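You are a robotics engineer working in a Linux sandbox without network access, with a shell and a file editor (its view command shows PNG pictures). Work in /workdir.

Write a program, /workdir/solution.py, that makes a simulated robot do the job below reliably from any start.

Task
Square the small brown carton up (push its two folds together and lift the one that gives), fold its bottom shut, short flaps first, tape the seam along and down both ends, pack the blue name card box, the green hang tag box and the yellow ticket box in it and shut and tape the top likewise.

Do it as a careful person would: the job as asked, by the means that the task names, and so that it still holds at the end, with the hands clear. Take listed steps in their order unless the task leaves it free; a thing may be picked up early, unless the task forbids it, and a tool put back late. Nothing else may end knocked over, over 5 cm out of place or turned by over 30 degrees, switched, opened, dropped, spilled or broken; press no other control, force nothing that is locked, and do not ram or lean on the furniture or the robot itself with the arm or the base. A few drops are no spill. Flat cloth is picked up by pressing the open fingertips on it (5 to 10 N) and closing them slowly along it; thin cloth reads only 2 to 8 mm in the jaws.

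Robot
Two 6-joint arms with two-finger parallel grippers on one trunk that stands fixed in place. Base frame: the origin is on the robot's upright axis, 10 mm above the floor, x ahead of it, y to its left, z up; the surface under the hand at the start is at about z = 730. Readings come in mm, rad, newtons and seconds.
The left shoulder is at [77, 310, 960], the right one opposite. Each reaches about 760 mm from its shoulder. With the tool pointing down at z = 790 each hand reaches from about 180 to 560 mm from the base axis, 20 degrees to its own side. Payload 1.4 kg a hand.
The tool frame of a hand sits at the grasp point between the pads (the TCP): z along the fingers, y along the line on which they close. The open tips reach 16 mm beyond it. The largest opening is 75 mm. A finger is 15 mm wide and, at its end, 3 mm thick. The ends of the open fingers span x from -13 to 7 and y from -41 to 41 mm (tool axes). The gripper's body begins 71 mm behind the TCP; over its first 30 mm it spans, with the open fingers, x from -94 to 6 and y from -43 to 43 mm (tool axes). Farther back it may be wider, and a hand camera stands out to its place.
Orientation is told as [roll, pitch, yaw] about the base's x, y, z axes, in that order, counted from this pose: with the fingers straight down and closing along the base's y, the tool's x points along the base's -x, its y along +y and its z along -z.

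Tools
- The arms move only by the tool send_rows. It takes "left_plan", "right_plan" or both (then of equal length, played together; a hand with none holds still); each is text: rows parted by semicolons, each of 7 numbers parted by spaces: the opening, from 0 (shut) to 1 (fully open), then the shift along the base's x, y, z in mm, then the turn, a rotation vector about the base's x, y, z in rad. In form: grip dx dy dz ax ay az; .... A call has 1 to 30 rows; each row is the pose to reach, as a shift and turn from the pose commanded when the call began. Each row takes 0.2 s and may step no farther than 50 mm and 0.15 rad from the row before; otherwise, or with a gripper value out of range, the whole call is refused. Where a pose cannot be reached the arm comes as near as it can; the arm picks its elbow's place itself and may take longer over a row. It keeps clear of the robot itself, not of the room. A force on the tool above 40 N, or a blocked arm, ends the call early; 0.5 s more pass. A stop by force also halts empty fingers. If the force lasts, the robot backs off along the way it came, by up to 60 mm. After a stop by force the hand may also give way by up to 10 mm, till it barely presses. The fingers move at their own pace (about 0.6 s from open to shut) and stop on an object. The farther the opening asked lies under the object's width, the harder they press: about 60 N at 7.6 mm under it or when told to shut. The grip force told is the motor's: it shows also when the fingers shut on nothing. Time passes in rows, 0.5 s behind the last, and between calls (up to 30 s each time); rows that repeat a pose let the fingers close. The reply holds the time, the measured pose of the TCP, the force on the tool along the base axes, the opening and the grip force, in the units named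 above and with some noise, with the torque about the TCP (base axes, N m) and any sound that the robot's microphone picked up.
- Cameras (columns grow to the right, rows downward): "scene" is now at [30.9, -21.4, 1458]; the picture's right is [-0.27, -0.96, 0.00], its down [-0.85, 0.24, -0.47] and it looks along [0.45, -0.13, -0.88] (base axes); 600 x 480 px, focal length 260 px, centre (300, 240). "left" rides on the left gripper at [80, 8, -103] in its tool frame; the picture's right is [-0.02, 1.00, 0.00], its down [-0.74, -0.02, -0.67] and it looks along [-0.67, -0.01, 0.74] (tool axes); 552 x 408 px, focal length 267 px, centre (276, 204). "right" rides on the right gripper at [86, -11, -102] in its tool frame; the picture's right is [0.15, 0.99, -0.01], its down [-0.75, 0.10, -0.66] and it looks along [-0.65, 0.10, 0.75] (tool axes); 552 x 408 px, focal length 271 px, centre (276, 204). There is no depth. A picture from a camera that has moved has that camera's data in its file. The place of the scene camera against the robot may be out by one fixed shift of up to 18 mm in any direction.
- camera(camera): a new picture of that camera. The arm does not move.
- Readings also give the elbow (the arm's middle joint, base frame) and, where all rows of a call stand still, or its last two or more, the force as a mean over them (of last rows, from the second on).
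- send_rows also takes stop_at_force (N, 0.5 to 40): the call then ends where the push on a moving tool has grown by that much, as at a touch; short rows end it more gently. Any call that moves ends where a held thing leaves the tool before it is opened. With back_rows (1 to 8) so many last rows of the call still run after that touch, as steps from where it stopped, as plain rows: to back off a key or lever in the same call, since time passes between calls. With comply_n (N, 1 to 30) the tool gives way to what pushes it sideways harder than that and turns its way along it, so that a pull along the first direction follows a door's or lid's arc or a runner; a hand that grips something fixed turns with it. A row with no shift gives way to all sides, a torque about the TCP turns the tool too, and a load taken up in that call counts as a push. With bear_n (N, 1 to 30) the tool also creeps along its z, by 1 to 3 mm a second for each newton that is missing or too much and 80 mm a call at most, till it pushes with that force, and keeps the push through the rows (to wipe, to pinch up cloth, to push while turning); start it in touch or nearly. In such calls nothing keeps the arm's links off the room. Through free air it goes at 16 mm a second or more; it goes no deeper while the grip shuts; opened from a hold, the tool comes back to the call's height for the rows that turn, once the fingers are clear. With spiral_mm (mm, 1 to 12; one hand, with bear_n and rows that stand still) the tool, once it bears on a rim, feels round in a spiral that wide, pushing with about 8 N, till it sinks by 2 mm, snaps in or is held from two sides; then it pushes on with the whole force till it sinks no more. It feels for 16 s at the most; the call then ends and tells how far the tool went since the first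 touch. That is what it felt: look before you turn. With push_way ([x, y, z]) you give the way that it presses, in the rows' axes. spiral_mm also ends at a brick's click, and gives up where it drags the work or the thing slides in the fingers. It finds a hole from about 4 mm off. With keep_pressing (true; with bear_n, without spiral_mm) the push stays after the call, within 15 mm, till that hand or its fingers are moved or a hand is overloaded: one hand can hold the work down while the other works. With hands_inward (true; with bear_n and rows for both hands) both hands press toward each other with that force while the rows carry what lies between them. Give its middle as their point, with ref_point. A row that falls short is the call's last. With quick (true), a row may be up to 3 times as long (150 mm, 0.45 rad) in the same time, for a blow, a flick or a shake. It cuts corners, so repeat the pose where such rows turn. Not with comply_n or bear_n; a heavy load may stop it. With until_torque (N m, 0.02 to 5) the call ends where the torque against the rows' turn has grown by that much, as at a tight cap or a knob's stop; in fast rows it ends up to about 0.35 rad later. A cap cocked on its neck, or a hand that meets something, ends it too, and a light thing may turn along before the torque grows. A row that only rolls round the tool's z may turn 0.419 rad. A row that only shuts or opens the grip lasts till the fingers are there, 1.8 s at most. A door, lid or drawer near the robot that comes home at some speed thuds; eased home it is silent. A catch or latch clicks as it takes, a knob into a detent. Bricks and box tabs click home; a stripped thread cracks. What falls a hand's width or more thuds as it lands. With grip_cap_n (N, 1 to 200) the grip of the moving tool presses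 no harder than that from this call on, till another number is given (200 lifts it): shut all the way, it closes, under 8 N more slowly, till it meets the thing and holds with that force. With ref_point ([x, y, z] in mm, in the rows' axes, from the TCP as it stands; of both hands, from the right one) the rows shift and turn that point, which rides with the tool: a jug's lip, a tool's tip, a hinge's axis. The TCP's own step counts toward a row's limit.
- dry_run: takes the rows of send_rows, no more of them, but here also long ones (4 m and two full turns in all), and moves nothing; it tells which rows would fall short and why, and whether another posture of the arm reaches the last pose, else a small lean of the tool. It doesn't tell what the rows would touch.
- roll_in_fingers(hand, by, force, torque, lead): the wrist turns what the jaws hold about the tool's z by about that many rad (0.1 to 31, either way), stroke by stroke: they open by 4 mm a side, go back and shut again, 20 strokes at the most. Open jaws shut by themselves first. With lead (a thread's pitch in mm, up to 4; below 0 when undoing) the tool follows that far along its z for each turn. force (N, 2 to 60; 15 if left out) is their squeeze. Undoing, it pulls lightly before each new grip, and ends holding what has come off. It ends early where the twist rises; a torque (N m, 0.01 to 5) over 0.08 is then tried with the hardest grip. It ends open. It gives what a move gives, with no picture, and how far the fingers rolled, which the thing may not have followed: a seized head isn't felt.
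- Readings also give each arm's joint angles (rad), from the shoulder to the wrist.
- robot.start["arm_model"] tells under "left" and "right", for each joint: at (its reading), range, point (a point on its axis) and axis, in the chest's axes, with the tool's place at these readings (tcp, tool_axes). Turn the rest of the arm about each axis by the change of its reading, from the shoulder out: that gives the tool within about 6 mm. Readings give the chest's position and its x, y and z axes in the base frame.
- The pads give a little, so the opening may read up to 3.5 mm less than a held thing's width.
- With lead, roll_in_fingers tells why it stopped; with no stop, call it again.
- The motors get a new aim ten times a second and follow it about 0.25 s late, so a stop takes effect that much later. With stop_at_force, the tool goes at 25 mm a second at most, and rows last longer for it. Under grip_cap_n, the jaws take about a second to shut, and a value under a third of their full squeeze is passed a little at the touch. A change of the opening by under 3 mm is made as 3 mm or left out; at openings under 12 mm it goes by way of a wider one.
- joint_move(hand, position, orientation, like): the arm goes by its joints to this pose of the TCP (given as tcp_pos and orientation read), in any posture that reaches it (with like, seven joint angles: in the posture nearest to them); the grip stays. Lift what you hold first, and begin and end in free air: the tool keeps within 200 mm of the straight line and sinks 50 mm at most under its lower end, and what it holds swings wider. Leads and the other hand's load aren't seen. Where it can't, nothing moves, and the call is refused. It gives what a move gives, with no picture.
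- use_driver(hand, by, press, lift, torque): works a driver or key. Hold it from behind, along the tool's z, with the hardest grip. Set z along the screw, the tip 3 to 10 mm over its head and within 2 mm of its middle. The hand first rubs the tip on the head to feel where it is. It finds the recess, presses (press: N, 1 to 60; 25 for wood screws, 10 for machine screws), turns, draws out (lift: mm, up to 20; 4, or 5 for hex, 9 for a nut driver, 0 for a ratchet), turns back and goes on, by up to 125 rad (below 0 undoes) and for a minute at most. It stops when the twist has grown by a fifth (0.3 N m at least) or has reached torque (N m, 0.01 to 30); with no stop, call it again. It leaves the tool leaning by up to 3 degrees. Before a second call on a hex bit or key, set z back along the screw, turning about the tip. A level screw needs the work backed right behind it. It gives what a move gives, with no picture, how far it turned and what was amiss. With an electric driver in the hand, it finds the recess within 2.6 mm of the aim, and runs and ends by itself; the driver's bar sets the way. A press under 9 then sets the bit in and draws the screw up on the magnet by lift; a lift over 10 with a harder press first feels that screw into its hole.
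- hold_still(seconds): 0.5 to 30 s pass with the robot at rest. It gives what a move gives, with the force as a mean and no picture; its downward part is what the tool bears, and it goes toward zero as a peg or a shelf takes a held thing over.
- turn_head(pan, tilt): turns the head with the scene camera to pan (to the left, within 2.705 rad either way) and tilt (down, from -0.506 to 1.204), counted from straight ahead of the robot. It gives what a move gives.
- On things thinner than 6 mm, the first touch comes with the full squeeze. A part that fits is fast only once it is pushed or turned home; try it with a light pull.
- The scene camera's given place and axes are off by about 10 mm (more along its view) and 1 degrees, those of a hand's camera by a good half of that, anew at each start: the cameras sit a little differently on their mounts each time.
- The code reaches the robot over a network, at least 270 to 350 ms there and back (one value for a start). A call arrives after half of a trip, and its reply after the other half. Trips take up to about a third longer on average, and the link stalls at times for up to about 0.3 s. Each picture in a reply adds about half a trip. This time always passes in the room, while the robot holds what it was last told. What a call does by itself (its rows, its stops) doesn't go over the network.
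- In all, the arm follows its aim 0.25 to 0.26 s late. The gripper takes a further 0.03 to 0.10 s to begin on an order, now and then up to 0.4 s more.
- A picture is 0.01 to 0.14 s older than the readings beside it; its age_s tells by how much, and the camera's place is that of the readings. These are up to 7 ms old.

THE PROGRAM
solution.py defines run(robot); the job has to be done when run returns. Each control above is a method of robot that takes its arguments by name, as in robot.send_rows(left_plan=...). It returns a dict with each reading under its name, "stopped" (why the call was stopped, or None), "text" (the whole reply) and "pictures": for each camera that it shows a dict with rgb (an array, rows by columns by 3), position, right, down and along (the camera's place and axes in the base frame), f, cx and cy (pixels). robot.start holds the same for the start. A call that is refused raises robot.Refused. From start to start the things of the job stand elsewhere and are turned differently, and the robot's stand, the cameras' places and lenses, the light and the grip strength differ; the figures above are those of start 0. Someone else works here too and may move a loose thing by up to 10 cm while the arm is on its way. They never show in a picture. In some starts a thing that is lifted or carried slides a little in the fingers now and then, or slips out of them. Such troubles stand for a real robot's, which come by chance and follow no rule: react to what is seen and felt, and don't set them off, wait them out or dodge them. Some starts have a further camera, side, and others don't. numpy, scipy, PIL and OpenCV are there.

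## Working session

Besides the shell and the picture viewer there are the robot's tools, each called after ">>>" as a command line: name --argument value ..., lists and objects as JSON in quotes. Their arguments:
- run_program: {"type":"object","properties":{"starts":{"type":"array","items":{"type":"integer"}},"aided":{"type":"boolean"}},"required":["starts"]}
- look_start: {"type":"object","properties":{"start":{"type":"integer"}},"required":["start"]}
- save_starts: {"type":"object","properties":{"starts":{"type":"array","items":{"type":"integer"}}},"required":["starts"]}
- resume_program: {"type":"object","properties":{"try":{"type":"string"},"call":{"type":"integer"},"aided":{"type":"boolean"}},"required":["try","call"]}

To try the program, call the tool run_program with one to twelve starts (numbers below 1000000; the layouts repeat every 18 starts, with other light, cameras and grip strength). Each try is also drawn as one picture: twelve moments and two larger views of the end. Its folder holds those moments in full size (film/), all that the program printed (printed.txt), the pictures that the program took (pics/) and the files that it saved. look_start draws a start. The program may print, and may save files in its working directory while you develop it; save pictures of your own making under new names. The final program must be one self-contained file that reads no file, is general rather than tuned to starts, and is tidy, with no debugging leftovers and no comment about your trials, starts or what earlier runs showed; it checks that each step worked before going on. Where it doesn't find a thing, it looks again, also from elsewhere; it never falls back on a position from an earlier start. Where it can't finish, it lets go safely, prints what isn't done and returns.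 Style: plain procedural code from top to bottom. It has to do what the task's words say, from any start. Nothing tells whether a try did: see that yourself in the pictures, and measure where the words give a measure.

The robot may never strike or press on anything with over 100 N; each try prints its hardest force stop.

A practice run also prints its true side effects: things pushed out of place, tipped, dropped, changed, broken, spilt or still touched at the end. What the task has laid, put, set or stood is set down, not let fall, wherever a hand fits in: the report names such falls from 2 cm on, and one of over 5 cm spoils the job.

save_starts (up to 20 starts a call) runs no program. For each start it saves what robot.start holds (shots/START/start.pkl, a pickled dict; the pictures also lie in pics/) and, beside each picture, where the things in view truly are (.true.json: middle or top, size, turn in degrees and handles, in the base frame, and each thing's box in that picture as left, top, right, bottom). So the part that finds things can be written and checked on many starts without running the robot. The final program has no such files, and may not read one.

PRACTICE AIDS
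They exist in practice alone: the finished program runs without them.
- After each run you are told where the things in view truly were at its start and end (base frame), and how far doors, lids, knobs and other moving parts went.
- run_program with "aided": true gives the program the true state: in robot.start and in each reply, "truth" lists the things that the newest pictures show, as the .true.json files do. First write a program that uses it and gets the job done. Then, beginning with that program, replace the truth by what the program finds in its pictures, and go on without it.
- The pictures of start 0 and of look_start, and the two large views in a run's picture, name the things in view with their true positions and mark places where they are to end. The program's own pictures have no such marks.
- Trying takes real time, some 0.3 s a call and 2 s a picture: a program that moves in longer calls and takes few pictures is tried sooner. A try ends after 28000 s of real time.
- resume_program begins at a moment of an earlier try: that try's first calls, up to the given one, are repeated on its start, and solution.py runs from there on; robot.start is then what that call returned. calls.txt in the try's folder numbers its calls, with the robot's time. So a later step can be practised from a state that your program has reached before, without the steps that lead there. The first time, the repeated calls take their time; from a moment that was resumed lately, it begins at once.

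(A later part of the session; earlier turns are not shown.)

View /workdir/runs/115_start169/film.png

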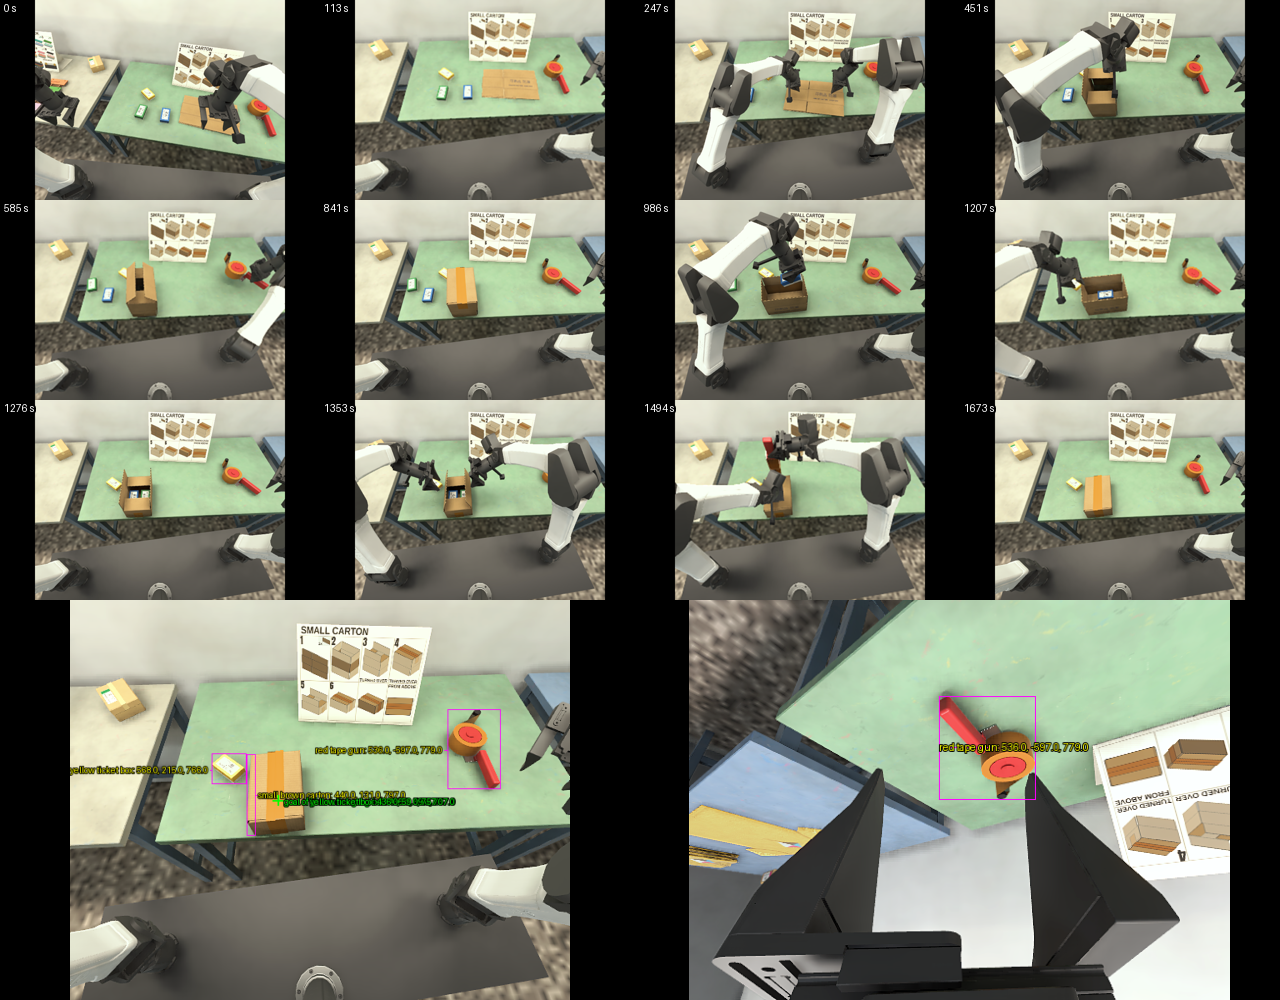

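```bash
cd /workdir && ls runs/115_start169 | head && awk '$0 ~ /./' runs/115_start169/calls.txt | sed -n '440,520p' | cut -c1-200
```

```text
calls.txt
film
film.png
pics
printed.txt
solution.py
440 1143.4 s send_rows
441 1144.5 s send_rows
442 1151.5 s send_rows
443 1153.2 s send_rows
444 1158.6 s send_rows
445 1159.0 s camera
446 1166.6 s send_rows
447 1167.0 s camera
448 1169.0 s send_rows
449 1170.0 s send_rows
450 1171.1 s send_rows
451 1172.2 s send_rows
452 1174.0 s send_rows
453 1180.0 s send_rows
454 1183.0 s send_rows
455 1188.0 s send_rows
456 1188.4 s camera
457 1191.5 s send_rows
458 1191.8 s camera
459 1199.0 s send_rows
460 1200.6 s send_rows
461 1201.0 s camera
462 1206.8 s send_rows
463 1210.7 s send_rows
464 1211.0 s camera
465 1213.1 s send_rows
466 1215.4 s send_rows
467 1216.9 s send_rows
468 1218.4 s send_rows
469 1219.9 s send_rows
470 1221.4 s send_rows
471 1222.9 s send_rows
472 1224.6 s send_rows
473 1226.3 s send_rows
474 1227.7 s send_rows
475 1229.2 s send_rows
476 1230.7 s send_rows
477 1236.2 s send_rows
478 1239.9 s send_rows
479 1243.8 s send_rows
480 1244.2 s camera
481 1251.0 s send_rows
482 1251.4 s camera
483 1252.8 s send_rows
484 1255.0 s send_rows
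485 1259.1 s send_rows
486 1265.8 s send_rows
487 1267.1 s send_rows
488 1268.8 s send_rows
489 1270.7 s send_rows
490 1275.2 s send_rows
491 1275.6 s camera
492 1280.3 s send_rows
493 1280.7 s camera
494 1283.0 s send_rows
495 1286.4 s send_rows
496 1293.3 s send_rows
497 1296.3 s send_rows
498 1298.0 s send_rows
499 1299.9 s send_rows
500 1304.2 s send_rows
501 1304.5 s camera
502 1310.1 s send_rows
503 1310.5 s camera
504 1311.8 s send_rows
505 1312.9 s send_rows
506 1313.9 s send_rows
507 1316.0 s send_rows
508 1319.7 s send_rows
509 1326.6 s send_rows
510 1331.3 s send_rows
511 1333.0 s send_rows
512 1334.9 s send_rows
513 1339.4 s send_rows
514 1339.8 s camera
515 1347.0 s send_rows
516 1353.1 s send_rows
517 1353.4 s camera
518 1355.3 s send_rows
519 1356.6 s send_rows
520 1358.7 s send_rows
```

```bash
cd /workdir && cat src/j_pack.py && cat src/m_run.py
```

```text
# ---------------------------------------------------------------- packing

# Two boxes lie lengthwise along the long walls and the third across them, all in the middle: so the short flaps
# can still be folded past level.
FLOOR = 2 * BOARD


def way_in(number, foot):
    """The goals by which a box, with its foot at this point of the tool, goes from above the carton to its place."""
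    ahead = heading(wrap(S.carton.yaw + np.pi / 2, np.pi))
    wall = (WIDTH - S.now["left_width"]) / 2
    if number == 2:
        stops = [(-12, up, 0) for up in (195, 140, 100, BOX_SIZE[2] + 20, BOX_SIZE[2] - 2)]
    else:
        stops = [(side * aside, up, side * tilt) for side in [(1, -1)[number]]
                 for aside, up, tilt in ((0, 195, 0), (0, 140, 0), (0, 100, 0), (wall, 50, 14), (wall, 4, 14))]
    goals, body = [], np.array([0, 0, -90.0])
    for aside, up, tilt in stops:
        R = tool_axes(np.sin(tilt * DEG) * ahead - np.cos(tilt * DEG) * Z, -ahead if number == 2 else cross(Z, ahead))
        place = S.carton.place + aside * ahead + (S.table + FLOOR + up) * Z + R @ (body - foot)
        swung = [aim(place + R_ @ (foot - body), R_, point=foot)
                 for swing in range(0, 1 + int(up / 6), 3) for R_ in [turn(-swing * DEG * ahead) @ R]]
        goals.append(max(swung, key=lambda goal: min(5 * DEG, reach_margin("left", [goal]))))
    return goals


def pack_box(number, name):
    box, point = S.things[name][0], np.array([-22.0 * (number == 2), 0, 31])
    plan = easiest("left", ([aim(np.r_[box.middle[:2], S.table + up], tool_axes(-Z, side * box.R[:, 0]), OPEN, point=point)
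                             for up in (70, 0)] for side in (1, -1)), name)
    if not lies_flat(box) or ease("left", plan, obstacles(name)) < 4:
        return move_box(name)
    if not take_box(name, plan[1]):
        return
    foot = S.arm["left"].load[1] * [1, 0, 1] + box.half[2] * Z
    over, *inside, put = way_in(number, foot)
    travel(25, left=over)
    check_carton()
    settle("left", within=2)
    if not carries("left"):
        return
    move(10, left=inside)
    settle("left", within=1.5)
    move(6, left=put)
    unload("left")
    opening = S.now["left_width"] + 9
    move(8, left=[put] + [changed(goal, opening=opening) for goal in (put, put, put, *inside[::-1], over)])


def seen_inside(views, name):
    mouth = block(S.carton.place + (S.table + 160) * Z, turn(S.carton.yaw * Z), [LENGTH - 20, WIDTH - 20, 0])
    return max(np.vdot(silhouette(view, [mouth]), BOX_COLOURS[name](colours(view.rgb))) for view in views) > 150


def pack(name):
    for attempt in range(10):
        if name not in S.things and seen_inside(inspect_carton("left"), name):
            return
        bring_carton(S.folding, TOP_UP, 2)
        if rests_on_table(name):
            pack_box(list(BOX_COLOURS).index(name), name)
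    raise Failed(f"the {name} does not get into the carton")

# ---------------------------------------------------------------- the job

def stand_up():
    bring_carton(S.folding, BOTTOM_UP)


def turn_over():
    bring_carton(S.folding, TOP_UP)
    inspect_carton("left")


STEPS = [("finding the things", survey),
         ("making room", make_room),
         ("laying the flat carton ready", slide_flat_carton),
         ("squaring the carton up", square_up),
         ("standing it bottom up", stand_up),
         ("folding the short bottom flaps", fold_short_flaps),
         ("folding the long bottom flaps", crease_long_flaps),
         ("taping the bottom", shut_and_tape),
         ("putting the tape gun aside", put_gun_aside),
         ("turning the carton over", turn_over),
         *((f"packing the {name}", partial(pack, name)) for name in BOX_COLOURS),
         ("folding the short top flaps", fold_short_flaps),
         ("folding the long top flaps", crease_long_flaps),
         ("taping the top", shut_and_tape),
         ("putting the tape gun back", put_gun_back)]


def look_afresh():
    """After trouble: long flaps that were held shut may have sprung open, and things may lie elsewhere."""
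    sprung = [with_flaps(S.carton, upper_end(), [0, 2], 50)] if flap_angle(0) > 80 else []
    empty = all(name in S.things for name in BOX_COLOURS)
    locate_carton([S.carton, *sprung, *(other_stances(S.carton) if empty else [])], shear=0.04)
    view = look("scene")
    for name in ("tape gun", *BOX_COLOURS):
        note(view, name)


def carry_out(name, step):
    """Does one step, and begins it anew after trouble. Tells whether it got done."""
    for attempt in range(4):
        try:
            if attempt:
                free_hands()
            if attempt and step is not survey:
                look_afresh()
            step()
            return True
        except Exception as trouble:
            print(f"Trouble with {name}: {trouble}")
    return False


def run(robot):
    wake(robot)
    learn_cameras()
    expect_room()
    for number, (name, step) in enumerate(STEPS):
        if not carry_out(name, step):
            with suppress(Exception):
                free_hands()
                if "tape gun" in S.lifted:
                    put_gun_back()
            print("Not done: " + ", ".join(name for name, _ in STEPS[number:]))
            return
    print("The carton is packed, and taped at the bottom and the top.")
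```

```bash
cd /workdir && cat src/e_boxes.py
```

```text
# ---------------------------------------------------------------- handling the boxes

BOX_GRIP, BOX_WEIGHT = 20, 1.8


def box_grasps(box):
    """Ways to take a box across its width: by its middle and upright first."""
    return [aim(np.r_[box.middle[:2], S.table + 19] + along * side, tool_axes(np.sin(tilt) * side - np.cos(tilt) * Z, side),
                OPEN, point=np.array([0, 0, 6.0]))
            for along in (0, 20, -20) for tilt in np.array([0, -10, 10, -20, 20, -30, 30, -40]) * DEG
            for side in (box.R[:, 0], -box.R[:, 0])]


def carried_to(goal, solid, middle, R):
    """The goal that goes along when the solid is put at this middle with these axes."""
    change = R @ solid.R.T
    return changed(goal, place=middle + change @ (goal.place - solid.middle), R=change @ goal.R)


def lies_flat(box):
    return box.half[2] < box.half[1]


def drag_box(name, spot):
    """With the fingertips on top of a box, drags it some way toward the spot, or lays it flat if it is on edge."""
    box, solids = S.things[name][0], obstacles(name)

    def cost(shift):
        swept = rim(box) + np.multiply.outer([0.35, 0.7, 1], shift)[:, None]
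        room = min(inland(swept[-1]).min() + 15, *(distances(swept, solid).min() for solid in solids))
        return np.linalg.norm(box.middle + shift - spot.middle) - 4 * min(room, 20) - min(room, 45)

    shift = min((length * heading(angle * DEG) for length in (50, 80, 115) for angle in range(0, 360, 15)), key=cost)
    shift = shift if lies_flat(box) else 50 * box.R[:, 1]
    way = unit(shift)

    def plan_for(tilt, aside, angle, side):
        """The fingertips grip only up to a tilt of about 45 degrees, so far out they touch the nearer end."""
        toward, (along, across, _) = heading(angle * DEG), box.R.T
        nearer = (tilt > 35) * (box.half[0] - 22) * (toward @ along) * along
        top = box.middle + box.half[2] * Z - (box.half[1] - 16) * (way @ across) * across - nearer
        R = tool_axes(np.sin(tilt * DEG) * toward - np.cos(tilt * DEG) * Z, side * toward) @ turn(aside * DEG * X)
        return [aim(top + step, R, 0 if aside else 20) for step in (30 * Z, NONE, shift / 2, shift)]

    def merit(choice):
        hand, (tilt, aside), angle, side = choice
        plan = plan_for(tilt, aside, angle, side)
        margin = reach_margin(hand, plan) / DEG
        room = room_along(hand, plan + [changed(plan[-1], 30 * Z, opening=OPEN)], solids) if margin > 0 else -20
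        return min(margin, 3) + min(margin, 15) / 8 + min(room, 22) / 3 - max(tilt - 35, 0) / 3 - abs(aside) / 40

    leans = [(tilt, 0) for tilt in (15, 25, 35, 38, 40, 42, 44)] + [(tilt, aside) for tilt in (0, 20) for aside in (-18, 18)]
    hand, lean, angle, side = max(product(HANDS, leans, range(0, 360, 15), (-1, 1)), key=merit)
    above, touch, _, end = plan_for(*lean, angle, side)
    park(other(hand))
    travel(**{hand: above})
    settle(hand, within=2)
    move(8, **{hand: [touch, changed(touch, push=-9 * Z), changed(end, push=3 * way - 9 * Z), end, changed(end, 30 * Z)]})
    S.things[name] = [block(box.middle + shift, box.R, 2 * box.half)]
    park("right")


def sweep_box(name):
    """Pushes a box off what it has fallen on, with the fingertips passing just over a box that lies flat."""
    place, solids = np.r_[S.things[name][0].middle[:2], S.table], obstacles(name)

    def room(way):
        landing = place + 110 * way
        return min(inland(landing), 560 - np.linalg.norm(landing[:2] - [60, 300]), *(distances(landing, solid) for solid in solids))

    leans = [(way, tool_axes(0.4 * far * unit(place * [1, 1, 0] - [60, 300, 0]) - Z, side * way))
             for way in sorted(map(heading, np.arange(0, 360, 20) * DEG), key=room, reverse=True) for far in (0, 1) for side in (1, -1)]
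    start, *stroke = easiest("left", ([aim(place + along * way + up * Z, R, 40)
                                       for along, up in ((-90, 110), (-90, 43), (0, 43), (65, 43), (55, 110))]
                                      for way, R in leans), *BOX_COLOURS)
    travel(left=start)
    move(10, left=stroke)


def rests_on_table(name):
    """Measures a box. One that has been carried and now fits no place on the table is swept down."""
    if look_over(name) or name not in S.lifted:
        return True
    S.lifted.remove(name)
    sweep_box(name)
    return False


def take_box(name, grasp):
    """Lifts the box and tells whether the hand has it."""
    known = S.things[name][0]
    travel(left=changed(grasp, 70 * Z))
    if not still_there(name):
        return False
    box = S.things.pop(name)[0]
    S.lifted.add(name)
    grasp = changed(grasp, (box.middle - known.middle) * [1, 1, 0])
    move(12, left=changed(grasp, 40 * Z))
    settle("left", within=1.5)
    move(8, left=grasp)
    return take_up("left", BOX_GRIP, (45, 68), BOX_WEIGHT, box.middle, corners(box), np.zeros(8))


def free_place(name):
    """The nearest place for a box that is out of the way. The box to be packed next gets one where it can be taken upright."""
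    box, shoulder = S.things[name][0], np.array([60, 300, S.table + 15])
    first = next(name for name in BOX_COLOURS if name in S.things)
    places = np.c_[MAP[::4, ::4].reshape(-1, 2), np.full(MAP[::4, ::4, 0].size, shoulder[2])]
    radius = np.linalg.norm(places - shoulder, axis=1)
    ends = places + np.array([-22, 22])[:, None, None] * (places - shoulder) / radius[:, None]
    solids = obstacles(name) if name == first else obstacles(name) + [free_place(first)]
    room = np.min([distances(ends, solid) - 72 for solid in solids]
                  + [distances(ends, solid) - 42 for solid in S.zone] + [inland(ends) - 48], axis=(0, 1))
    room = np.min([room, radius - 270, 450 - radius if name == first else (520 - radius) / 6, places[:, 0] - 290], axis=0)
    best = np.argmin(np.linalg.norm(places - box.middle, axis=1) - 20 * np.minimum(room, 0))
    spot = block(np.r_[places[best, :2], box.middle[2]], turn(bearing(places[best] - shoulder) * Z), 2 * box.half)
    spot.cramped = room[best] < -5
    return spot


def move_box(name):
    """Puts a box in a free place, or draws it nearer if it is out of reach."""
    box, spot = S.things[name][0], free_place(name)
    plans = [[changed(g, 70 * Z), g, changed(put, 70 * Z), put] for g in box_grasps(box) for half in (0, np.pi)
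             for put in [carried_to(g, box, spot.middle, spot.R @ turn(half * Z))]]
    _, grasp, _, put = plan = easiest("left", plans, name)
    if not lies_flat(box) or ease("left", plan, obstacles(*BOX_COLOURS)) < 5:
        return drag_box(name, spot)
    if take_box(name, grasp):
        set_down("left", put)
        S.things[name] = [spot]


def clear_boxes():
    """Moves the boxes out of the zone in which the carton is handled, and to where they are easy to take."""
    def urgency(name):
        box, spot = S.things[name][0], free_place(name)
        if np.linalg.norm(spot.middle - box.middle) < 25:
            return 0
        if box.middle[0] < 270 or min(distances(rim(box), solid).min() for solid in S.zone) < 0:
            return 2
        return int(np.linalg.norm(box.middle[:2] - [60, 300]) > 545 and not spot.cramped)

    for attempt in range(16):
        name = max(BOX_COLOURS, key=lambda name: (urgency(name), S.things[name][0].middle[1]))
        if not urgency(name):
            return
        if rests_on_table(name):
            move_box(name)
        look_round(*BOX_COLOURS)
```

```bash
cd /workdir && ls runs/115_start169/pics | sed -n '1,400p' | tail -n 90 | tr '\n' ' '; cat runs/115_start169/printed.txt; cat dev/at.py
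```

```text
400_left.json 400_left.png 402_left.json 402_left.png 405_left.json 405_left.png 407_left.json 407_left.png 409_left.json 409_left.png 418_scene.json 418_scene.png 427_left.json 427_left.png 429_left.json 429_left.png 432_left.json 432_left.png 434_left.json 434_left.png 436_left.json 436_left.png 449_left.json 449_left.png 451_left.json 451_left.png 459_scene.json 459_scene.png 469_left.json 469_left.png 471_left.json 471_left.png 474_left.json 474_left.png 477_left.json 477_left.png 484_left.json 484_left.png 486_left.json 486_left.png 495_left.json 495_left.png 497_left.json 497_left.png 500_left.json 500_left.png 504_scene.json 504_scene.png 520_scene.json 520_scene.png 522_scene.json 522_scene.png 531_scene.json 531_scene.png 533_scene.json 533_scene.png 541_scene.json 541_scene.png 543_scene.json 543_scene.png 554_scene.json 554_scene.png 557_scene.json 557_scene.png 568_scene.json 568_scene.png 569_scene.json 569_scene.png 571_right.json 571_right.png 574_right.json 574_right.png 582_scene.json 582_scene.png 602_right.json 602_right.png 618_right.json 618_right.png 649_right.json 649_right.png 681_scene.json 681_scene.png 682_scene.json 682_scene.png 684_right.json 684_right.png 686_right.json 686_right.png 697_right.json 697_right.png The carton is packed, and taped at the bottom and the top.
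"""usage: at.py run:call[:x0,y0,x1,y1] ... -> montage of the pictures taken at or just before these calls"""
import sys,glob,os,cv2,numpy as np
def pic_at(d,call):
    calls=[l.split() for l in open(d+'/calls.txt')]
    pics=sorted((f for f in glob.glob(d+'/pics/*.png') if not os.path.basename(f).startswith('000')),key=lambda f:int(os.path.basename(f).split('_')[0]))
    later=sum(1 for c in calls if c[-1]=='camera' and int(c[0])>call)
    return pics[len(pics)-1-later]
if __name__=='__main__':
    ims=[]; box=None
    for a in sys.argv[1:]:
        r,c,*b=a.split(':'); box=tuple(map(int,b[0].split(','))) if b else box
        f=pic_at(glob.glob('/workdir/runs/*'+r)[-1],int(c)); print(f); im=cv2.imread(f)
        if box: im=im[box[1]:box[3],box[0]:box[2]]
        k=480/im.shape[1]; ims.append(cv2.resize(im,None,fx=k,fy=k,interpolation=cv2.INTER_CUBIC))
    n=min(3,len(ims)) if len(ims)!=4 else 2; h=max(i.shape[0] for i in ims); M=np.zeros((h*-(-len(ims)//n),480*n,3),np.uint8)
    for k,i in enumerate(ims): M[k//n*h:k//n*h+i.shape[0],k%n*480:k%n*480+i.shape[1]]=i
    cv2.imwrite('/workdir/dev/m1.png',M)
```

```bash
cd /workdir && cat src/d_survey.py
```

```text
# ---------------------------------------------------------------- looking round

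def expect_room():
    """Till they are seen, the arms keep clear of where the table and its leaflet may be."""
    S.table, S.lifted, S.doubted = 740.0, set(), NONE
    S.things = {"leaflet": [block([720, -200, 870], np.eye(3), [200, 900, 270])]}


def turn_head(pan=-0.15):
    S.now = S.robot.turn_head(pan=pan, tilt=1.05)


def look_aside(pan):
    turn_head(pan)
    view = look("scene")
    turn_head()
    return view


def survey():
    """Finds the table and the flat carton, and calibrates arms and cameras on the carton."""
    park(*HANDS)
    turn_head()
    views = [look("scene")]
    find_table(views[0])
    carton = find_flat_carton(views[0]) or find_flat_carton(look_aside(0.3)) or find_flat_carton(look_aside(-0.6))
    if not carton:
        raise Failed("the flat carton is not found")
    carton = right_way_round(views, refit_carton(views, carton, radii=(8, 5, 3, 2))[0])
    keep_carton(carton)
    for hand in HANDS:
        for goal in viewpoints(hand, carton.place + S.table * Z, 7):
            travel(**{hand: goal})
            views.append(look(hand))
        park(hand)
    check_carton()
    if calibrate(views, carton) < 0.25:
        raise Failed("the cameras do not agree")
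    match_colours(views)
    for hand in HANDS:
        S.arm[hand].goal = aim(where(hand), true_pose(hand)[1], OPEN)
    find_table(look("scene"))
    look_round("tape gun", *BOX_COLOURS)
    look_over("tape gun")
    S.gun_yaw = S.gun[2]
    park("right")


def keep_gun(values):
    S.gun = values
    place, R = gun_lying(values)
    S.things["tape gun"] = [gun_parts(place, R)[0], block(place + R @ [25, 9, 0], R, [130, 106, 58]),
                            block(place + R @ [115, -32, 0], R, [80, 64, 58])]


def measure(view, name, rough):
    """Fits a box or the gun to the view, notes where it is, and tells whether it is there."""
    near, is_box = view.name in HANDS, name in BOX_COLOURS
    values, share, least = None, -1, 0.3
    if is_box and (near or name in S.lifted):
        least = 0.5 * near  # from afar, a box that may have fallen askew is known by its colour alone
    if rough is not None:
        values, share = (refit_box if is_box else refit_gun)([view], rough, search_radii(view))
    if share < least and near and is_box:
        values, share = fit_tumbled_box(view, name)
    if share < least or np.linalg.norm(values[:2] - S.carton.place[:2]) < 90:
        return False
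    if not is_box:
        keep_gun(values)
    elif not near or in_sight(view, corners(box_at(values)), 0).mean() > 0.6:
        S.things[name] = [box_at(values)]
    else:
        return False
    return True


def find_roughly(view, name):
    return spot_box(view, name) if name in BOX_COLOURS else spot_gun(view)


def note(view, name):
    return measure(view, name, find_roughly(view, name))


def hand_for(name):
    return "left" if name in BOX_COLOURS else "right"


def views_from_near(name, place, count):
    """Pictures of a place from a hand's camera: steep and close ones, if the arms get there."""
    first, target = hand_for(name), np.r_[place[:2], S.table + 20]
    close = (200, 260) if name in BOX_COLOURS else (250, 310)
    for (ranges, slope), hand in product(((close, 52), ((230, 290, 350), 35)), (first, other(first))):
        goals = viewpoints(hand, target, count, ranges, slope * DEG, obstacles(name, *BOX_COLOURS)[1:])
        for goal in goals[::-SIDE[hand]]:
            park(other(hand))
            travel(**{hand: goal})
            yield look(hand)
        if goals:
            return


def note_from_near(name, place):
    return place is not None and any(note(view, name) for view in views_from_near(name, place, 3))


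def search(name):
    """Looks for a thing with the head turned to either side, then with a hand's camera."""
    if any(note(look_aside(pan), name) for pan in (0.4, -0.7)):
        return
    for x, y in ((240, 160), (330, 420), (560, 380), (580, 120), (560, -100), (330, -100)):
        for view in views_from_near(name, [x, y * SIDE[hand_for(name)]], 1):
            if note(view, name) or note_from_near(name, find_roughly(view, name)):
                return
    raise Failed(f"the {name} is not found")


def look_round(*names):
    park(*HANDS)
    view = look("scene")
    for name in [name for name in names if not note(view, name)]:
        search(name)


def look_over(name):
    """Measures a box or the gun from nearby, with a hand's camera. Tells whether that worked."""
    if name in S.things and note_from_near(name, S.things[name][0].middle):
        return True
    look_round(name)
    return note_from_near(name, S.things[name][0].middle)


def still_there(name):
    """Measures a box or the gun once more from the hand over it, and tells whether it lies about as it did.

    This view can be a poor one. A place that it doubted before has since been borne out from elsewhere."""
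    known = S.things[name][0]
    rough = np.r_[known.middle[:2], bearing(known.R[:, 0])] if name in BOX_COLOURS else S.gun
    if not measure(look(hand_for(name)), name, rough):
        doubted, S.doubted = S.doubted, known.middle
        return np.linalg.norm(doubted - known.middle) < 10
    now = S.things[name][0]
    return (np.linalg.norm(now.middle - known.middle) < 20 and abs(now.half[2] - known.half[2]) < 6
            and abs(now.R[:, 0] @ known.R[:, 1]) < 0.1)


def likeliest_carton(view, guesses, spread):
    """The best fit from these guesses, and the share of its outline that is seen. The first one's stance is expected."""
    def merit(found):
        carton, share, covered = found
        expected = np.allclose(carton.stance, guesses[0].stance)
        return (2 + share + 2 * shading_fit(view, carton) + 0.15 * expected) * (covered - 2 * tape_mismatch(view, carton))

    rough = [drawn_to_card(view, carton, spread) for guess in guesses for carton in turned(guess, 0, -25, 25)]
    return max(((*refit_carton([view], carton, spread), covered) for carton, covered in rough), key=merit)[:2]


def turned(carton, *degrees):
    return [carton_with(carton, yaw=carton.yaw + change * DEG) for change in degrees]


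def other_stances(carton):
    """How else the squared carton may stand. It gets top up only by being tipped over after taping."""
    tipped = bool(carton.taped) and carton.stance[2, 2] < 0.5
    stances = (LYING, ON_END, BOTTOM_UP, TOP_UP)[:3 + tipped] if carton.shear > 0.5 else ()
    return [guess for stance in stances if not np.allclose(stance, carton.stance)
            for guess in turned(carton_with(carton, stance=stance), 0, 90, 180, 270)]


def locate_carton(guesses, **freedom):
    """With the arms out of the way, finds which of the guesses the carton is like, and where it is.

    If it is like none, the head turns and looks for it in any turn and on any face."""
    park(*HANDS)
    carton, share = likeliest_carton(look("scene"), guesses, leeway(**freedom))
    for pan in (0.15, -0.45):
        if share < 0.35:
            anyhow = turned(guesses[0], 0, -60, 60) + other_stances(guesses[0])
            carton, share = max((carton, share), likeliest_carton(look_aside(pan), anyhow, leeway(**freedom)),
                                key=lambda found: found[1])
    if share < 0.3:
        raise Failed("the carton is not found")
    keep_carton(carton)
    return carton


def check_carton():
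    """Before the hands come down on the carton, it has to be still in its place."""
    carton, share = refit_carton([look("scene")], S.carton, leeway(shear=0.05))
    if share < 0.12 or np.linalg.norm(carton.place - S.carton.place) > 15:
        raise Failed("the carton has been moved")


def inspect_carton(hand):
    """Measures the carton more closely, with a hand's camera."""
    views = []
    for goal in viewpoints(hand, S.carton.place + (S.table + 100) * Z, 3, (270, 320), 50 * DEG):
        travel(**{hand: goal})
        views.append(look(hand))
    keep_carton(refit_carton(views, S.carton, leeway(0.05, 0.03), (10, 6, 4, 3, 2))[0])
    return views
```

```bash
cd /workdir && cat src/b_room.py
```

```text
# ---------------------------------------------------------------- keeping clear

# Balls (x, y, z, radius) that cover one finger, less half the opening in y, and the gripper's body.
FINGER = np.array([[0, 1, 12, 4], [-4, 3, -5, 10], [-14, 6, -30, 18], [-12, 12, -56, 20], [-45, 8, -52, 20],
                   [-78, 6, -60, 16]], float)
GRIPPER = np.array([[-16, 22, -84, 23], [-16, -22, -84, 23], [-72, 22, -84, 23], [-72, -22, -84, 23],
                    [-44, 0, -115, 32], [-44, 0, -150, 32], [-44, 0, -185, 33]], float)


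def balls(hand, q, opening):
    """The arm as balls, from the two fingertips back to the shoulder."""
    p, R, at, axes = chain(hand, q)
    one = FINGER + [0, opening / 2, 0, 0]
    lens = S.camera[hand].place
    stalk = [np.r_[lens + part * ([-15, 0, -130] - lens), r] for part, r in ((0, 18), (0.3, 10), (0.55, 10), (0.8, 10))]
    tool = np.vstack([np.stack([one, one * [1, -1, 1, 1]], 1).reshape(-1, 4), GRIPPER, stalk])
    forearm = at[2] + 60 * turn(-(np.pi / 2 - FOREARM_BEND) * axes[1]) @ unit(at[3] - at[2])
    arm = [np.r_[at[4] + 55 * axes[4], 38], np.r_[(at[3] + at[4]) / 2 + 30 * axes[4], 35], np.r_[at[2], 55],
           np.r_[forearm, 52], np.r_[at[3], 44]]
    arm += [np.r_[place, 38] for place in np.linspace(forearm, at[3], 7)[1:-1]]
    arm += [np.r_[place, 42] for place in np.linspace(at[1], at[2], 6)]
    arm += [np.r_[at[0], 58], np.r_[at[0] - 60 * Z, 55]]
    return np.vstack([np.c_[p + tool[:, :3] @ R.T, tool[:, 3]], arm]) + np.r_[S.arm[hand].shift, 0]


def block(middle, R, size):
    return Record(middle=np.asarray(middle, float), R=R, half=np.asarray(size, float) / 2)


def distances(points, solid):
    d = np.abs((points - solid.middle) @ solid.R) - solid.half
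    return np.linalg.norm(np.maximum(d, 0), axis=-1) + np.minimum(d.max(-1), 0)


def gap_to(shape, solids):
    return min([(distances(shape[:, :3], solid) - shape[:, 3]).min() for solid in solids], default=1000)


def gap_between(a, b):
    return (np.linalg.norm(a[:, None, :3] - b[:, :3], axis=2) - a[:, None, 3] - b[:, 3]).min()


def other(hand):
    return HANDS[hand == "left"]


def shape_at(hand, goal):
    return balls(hand, posture(hand, goal), goal.opening)


def laden(hand, q, opening):
    """What the hand carries and the arm, as balls."""
    (p, R), carried = chain(hand, q)[:2], S.arm[hand].carried
    return np.vstack([np.c_[p + S.arm[hand].shift + carried[:, :3] @ R.T, carried[:, 3]], balls(hand, q, opening)])


def laden_at(hand, goal=None):
    goal = goal or S.arm[hand].goal
    return laden(hand, posture(hand, goal), goal.opening)


def clearance(hand, q, opening, solids, other_arm):
    shape = laden(hand, q, opening)
    return min((shape[:, 2] - shape[:, 3]).min() - S.table, gap_to(shape[:-8], solids), gap_between(shape, other_arm),
               gap_between(shape[:-16], shape[-8:]))


def obstacles(*but):
    trunk = [block([0, 0, 856], np.eye(3), [372, 1030, 44]), block([0, 0, 1180], np.eye(3), [60, 60, 660])]
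    return trunk + [solid for name, solids in S.things.items() if name not in but for solid in solids]


def goal_at(hand, q, opening):
    p, R = chain(hand, q)[:2]
    return aim(p + S.arm[hand].shift + R @ TIP, R, opening)


def strained(hand, goal):
    """The pose that is commanded for a goal's push."""
    q = posture(hand, goal)
    return goal_at(hand, q + torques(chain(hand, q), goal.push, goal.place) / STIFFNESS, goal.opening)


def route(hand, goal, wanted=25):
    """Postures by way of which the arm swings to the goal clear of everything known."""
    a, b = posture(hand, S.arm[hand].goal), posture(hand, goal)
    solids, other_arm = obstacles(), laden_at(other(hand))
    at_ends = [clearance(hand, q, goal.opening, solids, other_arm) for q in (a, b)]

    def lack(stops, worst):
        found = 0
        for q0, q1 in zip(stops, stops[1:]):
            for q in np.linspace(q0, q1, 2 + int(np.abs((q1 - q0) * [12, 12, 10, 7, 6, 5]).max()))[1:]:
                need = min(wanted, *(gap - 3 + 40 * np.abs(q - end).max() for gap, end in zip(at_ends, (a, b))))
                found = max(found, need - clearance(hand, q, goal.opening, solids, other_arm))
                if found >= worst:
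                    return found
        return found

    best, least = [], lack([a, b], 1000)
    chance = np.random.default_rng(0)
    for attempt in range(150):
        if least <= 0:
            break
        raised = np.array([0, -0.25, -0.1, 0, 0, 0]) * chance.uniform(0.3, 1.8)
        vias = [np.clip(a + part * (b - a) + raised + chance.normal(0, 0.05 + attempt / 300, 6), LOW + 0.15, HIGH - 0.15)
                for part in ([0.5] if attempt % 2 == 0 else [0.15, 0.85])]
        found = lack([a, *vias, b], least)
        if found < least:
            best, least = vias, found
    if least > wanted:
        raise Failed(f"the {hand} arm finds no free way")
    return [goal_at(hand, q, goal.opening) for q in best] + [goal]


def shy_away(hand):
    """Moves the arm a little, to where it has more room."""
    goal, solids, other_arm = S.arm[hand].goal, obstacles(), laden_at(other(hand))
    q = posture(hand, goal)
    freer = best_by_trial(lambda trial: clearance(hand, trial, goal.opening, solids, other_arm + [0, 0, 0, 25]),
                          np.maximum(q - 0.12, LOW + 0.05), np.minimum(q + 0.12, HIGH - 0.05), 40)
    move(15, by_joints=True, **{hand: goal_at(hand, freer, goal.opening)})


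def travel(step=36, **goals):
    """Swings the hands to their goals, one after the other."""
    for hand, goal in goals.items():
        if reach_margin(hand, [goal]) < -4 * DEG:
            raise Failed(f"the {hand} arm does not reach where it has to")
        for attempt in range(4):
            if not carries(hand):
                unload(hand)
            if not move(step, by_joints=True, **{hand: route(hand, goal, 25 + 8 * attempt)}):
                shy_away(hand)
            elif S.arm[hand].unsure and attempt < 3 or miss(hand) > 25:
                relax(hand)
            else:
                break
        else:
            raise Failed(f"the {hand} arm is held up on its way")


def parked(hand):
    return goal_at(hand, np.array([0.75 * SIDE[hand], -0.2, 1.75, 1.2, 0, 0]), S.arm[hand].goal.opening)


def park(*hands):
    travel(**{hand: parked(hand) for hand in hands if np.linalg.norm(where(hand) - parked(hand).place) > 25})


# ---------------------------------------------------------------- carrying

def carries(hand):
    arm = S.arm[hand]
    return len(arm.carried) > 0 and arm.widths[0] < S.now[hand + "_width"] < arm.widths[1]


def unload(hand):
    S.arm[hand].load, S.arm[hand].carried = (0.0, NONE), np.zeros((0, 4))


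def take_up(hand, grip, widths, weight, middle, places, radii):
    """Grips and lifts a thing, whose shape is given as balls. The hand has it as long as the opening is within widths."""
    arm = S.arm[hand]
    arm.taken_at, arm.widths = arm.goal, widths
    move(options=dict(grip_cap_n=grip), **{hand: [changed(arm.goal, opening=0)] * 7})
    p, R = true_pose(hand)
    arm.load, arm.carried = (weight, (middle - p) @ R), np.c_[(places - p) @ R, radii]
    if carries(hand):
        move(12, **{hand: changed(arm.goal, 70 * Z)})
    if not carries(hand):
        unload(hand)
        move(12, **{hand: [changed(arm.goal, opening=arm.taken_at.opening)] * 3 + [changed(arm.taken_at, 70 * Z)]})
    return carries(hand)


def set_down(hand, put):
    """Lays down what the hand carries, unless it slips out on the way."""
    travel(22, **{hand: changed(put, 65 * Z, opening=0)})
    settle(hand, within=3)
    if carries(hand):
        move(8, **{hand: changed(put, -Z, opening=0)})
    unload(hand)
    here = S.arm[hand].goal
    move(12, **{hand: [here] + [changed(here, opening=put.opening)] * 3 + [changed(put, 25 * Z - 50 * put.R[:, 2])]})


def free_hands():
    """Each hand stops pressing, lays what it carries back where that was taken, and goes out of the way."""
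    for hand in HANDS[::-1]:
        goal = S.arm[hand].goal
        here = changed(goal, place=where(hand, goal.point), push=NONE, opening=0 if carries(hand) else max(goal.opening, 25))
        away = -20 * unit(goal.push) if goal.push.any() else NONE
        move(10, **{hand: [here, here, changed(here, away), changed(here, away + 45 * Z)]})
        if carries(hand):
            set_down(hand, S.arm[hand].taken_at)
        park(hand)


# ---------------------------------------------------------------- cameras

def picture_axes(picture):
    u, _, v = np.linalg.svd(np.column_stack([picture["right"], picture["down"], picture["along"]]))
    return u @ v


def learn_cameras():
    """Where each hand camera is said to sit on its tool. Calibration finds each camera's error and colour cast."""
    S.camera = {"scene": Record(error=np.zeros(6), cast=1)}
    for hand in HANDS:
        picture, (p, R) = S.now["pictures"][hand], read_pose(hand)
        S.camera[hand] = Record(place=R.T @ (picture["position"] - p), axes=R.T @ picture_axes(picture),
                                error=np.zeros(6), cast=1)


def look(name):
    picture = S.robot.camera(camera=name)["pictures"][name]
    view = Record(name=name, rgb=np.float32(picture["rgb"] / S.camera[name].cast), f=picture["f"],
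                  centre=np.array([picture["cx"], picture["cy"]]) - 0.5,
                  told=(np.array(picture["position"], float), picture_axes(picture)),
                  joints=read_joints(name) if name in HANDS else None,
                  arms=[balls(h, read_joints(h) + S.arm[h].offset, S.now[h + "_width"]) for h in HANDS])
    return located(view)


def located(view):
    """Gives the view its camera's place and axes by the present calibration."""
    camera = S.camera[view.name]
    if view.name in HANDS:
        p, R = true_pose(view.name, view.joints)
        place, axes = p + R @ camera.place, R @ camera.axes
    else:
        place, axes = view.told
    view.place, view.axes = place + axes @ camera.error[:3], axes @ turn(camera.error[3:])
    return view


def project(view, points):
    d = (points - view.place) @ view.axes
    return view.centre + view.f * d[..., :2] / np.maximum(d[..., 2:], 1)


def rays_through(view, pixels):
    return np.insert((pixels - view.centre) / view.f, 2, 1, axis=-1) @ view.axes.T


def sample(image, pixels):
    """Values of an image at a 2-D array of pixel positions."""
    return cv2.remap(image, np.ascontiguousarray(pixels, np.float32), None, cv2.INTER_LINEAR,
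                     borderMode=cv2.BORDER_REPLICATE)


def viewpoints(hand, target, count, ranges=(270, 340), least_slope=42 * DEG, screens=()):
    """Goals, as unlike each other as may be, from which the hand's camera looks down on the target, past the screens."""
    sight = unit([-0.38, 0, 0.92])
    azimuth = bearing(target - [60, 300 * SIDE[hand], 0])
    solids, other_arm = obstacles(), laden_at(other(hand))
    found = []
    for *wrist, distance in product(range(10, 120, 15), range(-60, 61, 20), range(-100, 101, 25), ranges):
        R = chain(hand, np.r_[azimuth, 0, np.pi / 2, np.array(wrist) * DEG])[1]
        if (R @ sight)[2] < -np.sin(least_slope):
            q = posture(hand, aim(target - distance * R @ sight, R, point=S.camera[hand].place))
            ray = np.c_[target - np.outer(np.linspace(60, distance, 12), R @ sight), np.linspace(25, 12, 12)]
            if joint_margin(q) > 0.12 and gap_to(ray, screens) > 0 and clearance(hand, q, OPEN, solids, other_arm) > 45:
                found.append(q)
    if not found:
        return []
    found = np.array(found)
    chosen = [found[np.argmin(np.linalg.norm(found - found.mean(0), axis=1))]]
    while len(chosen) < min(count, len(found)):
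        apart = np.linalg.norm((found[:, None] - chosen) * [1, 1, 1, 1, 1.3, 0.6], axis=2).min(1)
        chosen.append(found[apart.argmax()])
    return [goal_at(hand, q, OPEN) for q in sorted(chosen, key=lambda q: q[5] + 0.5 * q[4])]


def room_along(hand, goals, solids):
    shapes = [shape_at(hand, goal) for goal in goals]
    return min(min(gap_to(shape[:-8], solids), (shape[6:, 2] - shape[6:, 3]).min() - S.table) for shape in shapes)


def ease(hand, goals, solids):
    """How freely the arm passes through these goals: the less of its joints' margin (degrees) and its room (mm)."""
    margin = reach_margin(hand, goals) / DEG
    return min(margin, room_along(hand, goals, solids)) if margin > 0 else margin


def easiest(hand, plans, *touched):
    """The first plan, a list of goals, that the arm follows with ease; failing that, the least cramped one."""
    solids = obstacles(*touched)
    return max(plans, key=lambda goals: min(15, ease(hand, goals, solids)))


def best_by_trial(score, low, high, tries=150):
    """Values within the bounds that score well."""
    chance, found = np.random.default_rng(0), []
    for values in sorted(chance.uniform(low, high, (tries, len(low))), key=score)[-3:]:
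        best = score(values)
        for size in np.linspace(0.12, 0.01, tries):
            trial = np.clip(values + chance.normal(0, size * np.subtract(high, low)), low, high)
            best, values = max((best, values), (score(trial), trial), key=lambda pair: pair[0])
        found.append(values)
    return max(found, key=score)
```

```bash
cd /workdir && grep camera runs/115_start169/calls.txt | awk '$1>385 && $1<485' | tr '\n' ';'; python3 dev/at.py 115_start169:445 115_start169:447 115_start169:456 115_start169:458 115_start169:461 115_start169:464
```

```text
390 1015.0 s camera;392 1018.4 s camera;395 1027.6 s camera;397 1032.5 s camera;399 1036.7 s camera;411 1062.2 s camera;413 1068.8 s camera;421 1086.0 s camera;431 1114.0 s camera;433 1117.5 s camera;436 1126.6 s camera;439 1136.5 s camera;445 1159.0 s camera;447 1167.0 s camera;456 1188.4 s camera;458 1191.8 s camera;461 1201.0 s camera;464 1211.0 s camera;480 1244.2 s camera;482 1251.4 s camera;/workdir/runs/115_start169/pics/484_left.png
/workdir/runs/115_start169/pics/486_left.png
/workdir/runs/115_start169/pics/495_left.png
/workdir/runs/115_start169/pics/497_left.png
/workdir/runs/115_start169/pics/500_left.png
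/workdir/runs/115_start169/pics/504_scene.png
```

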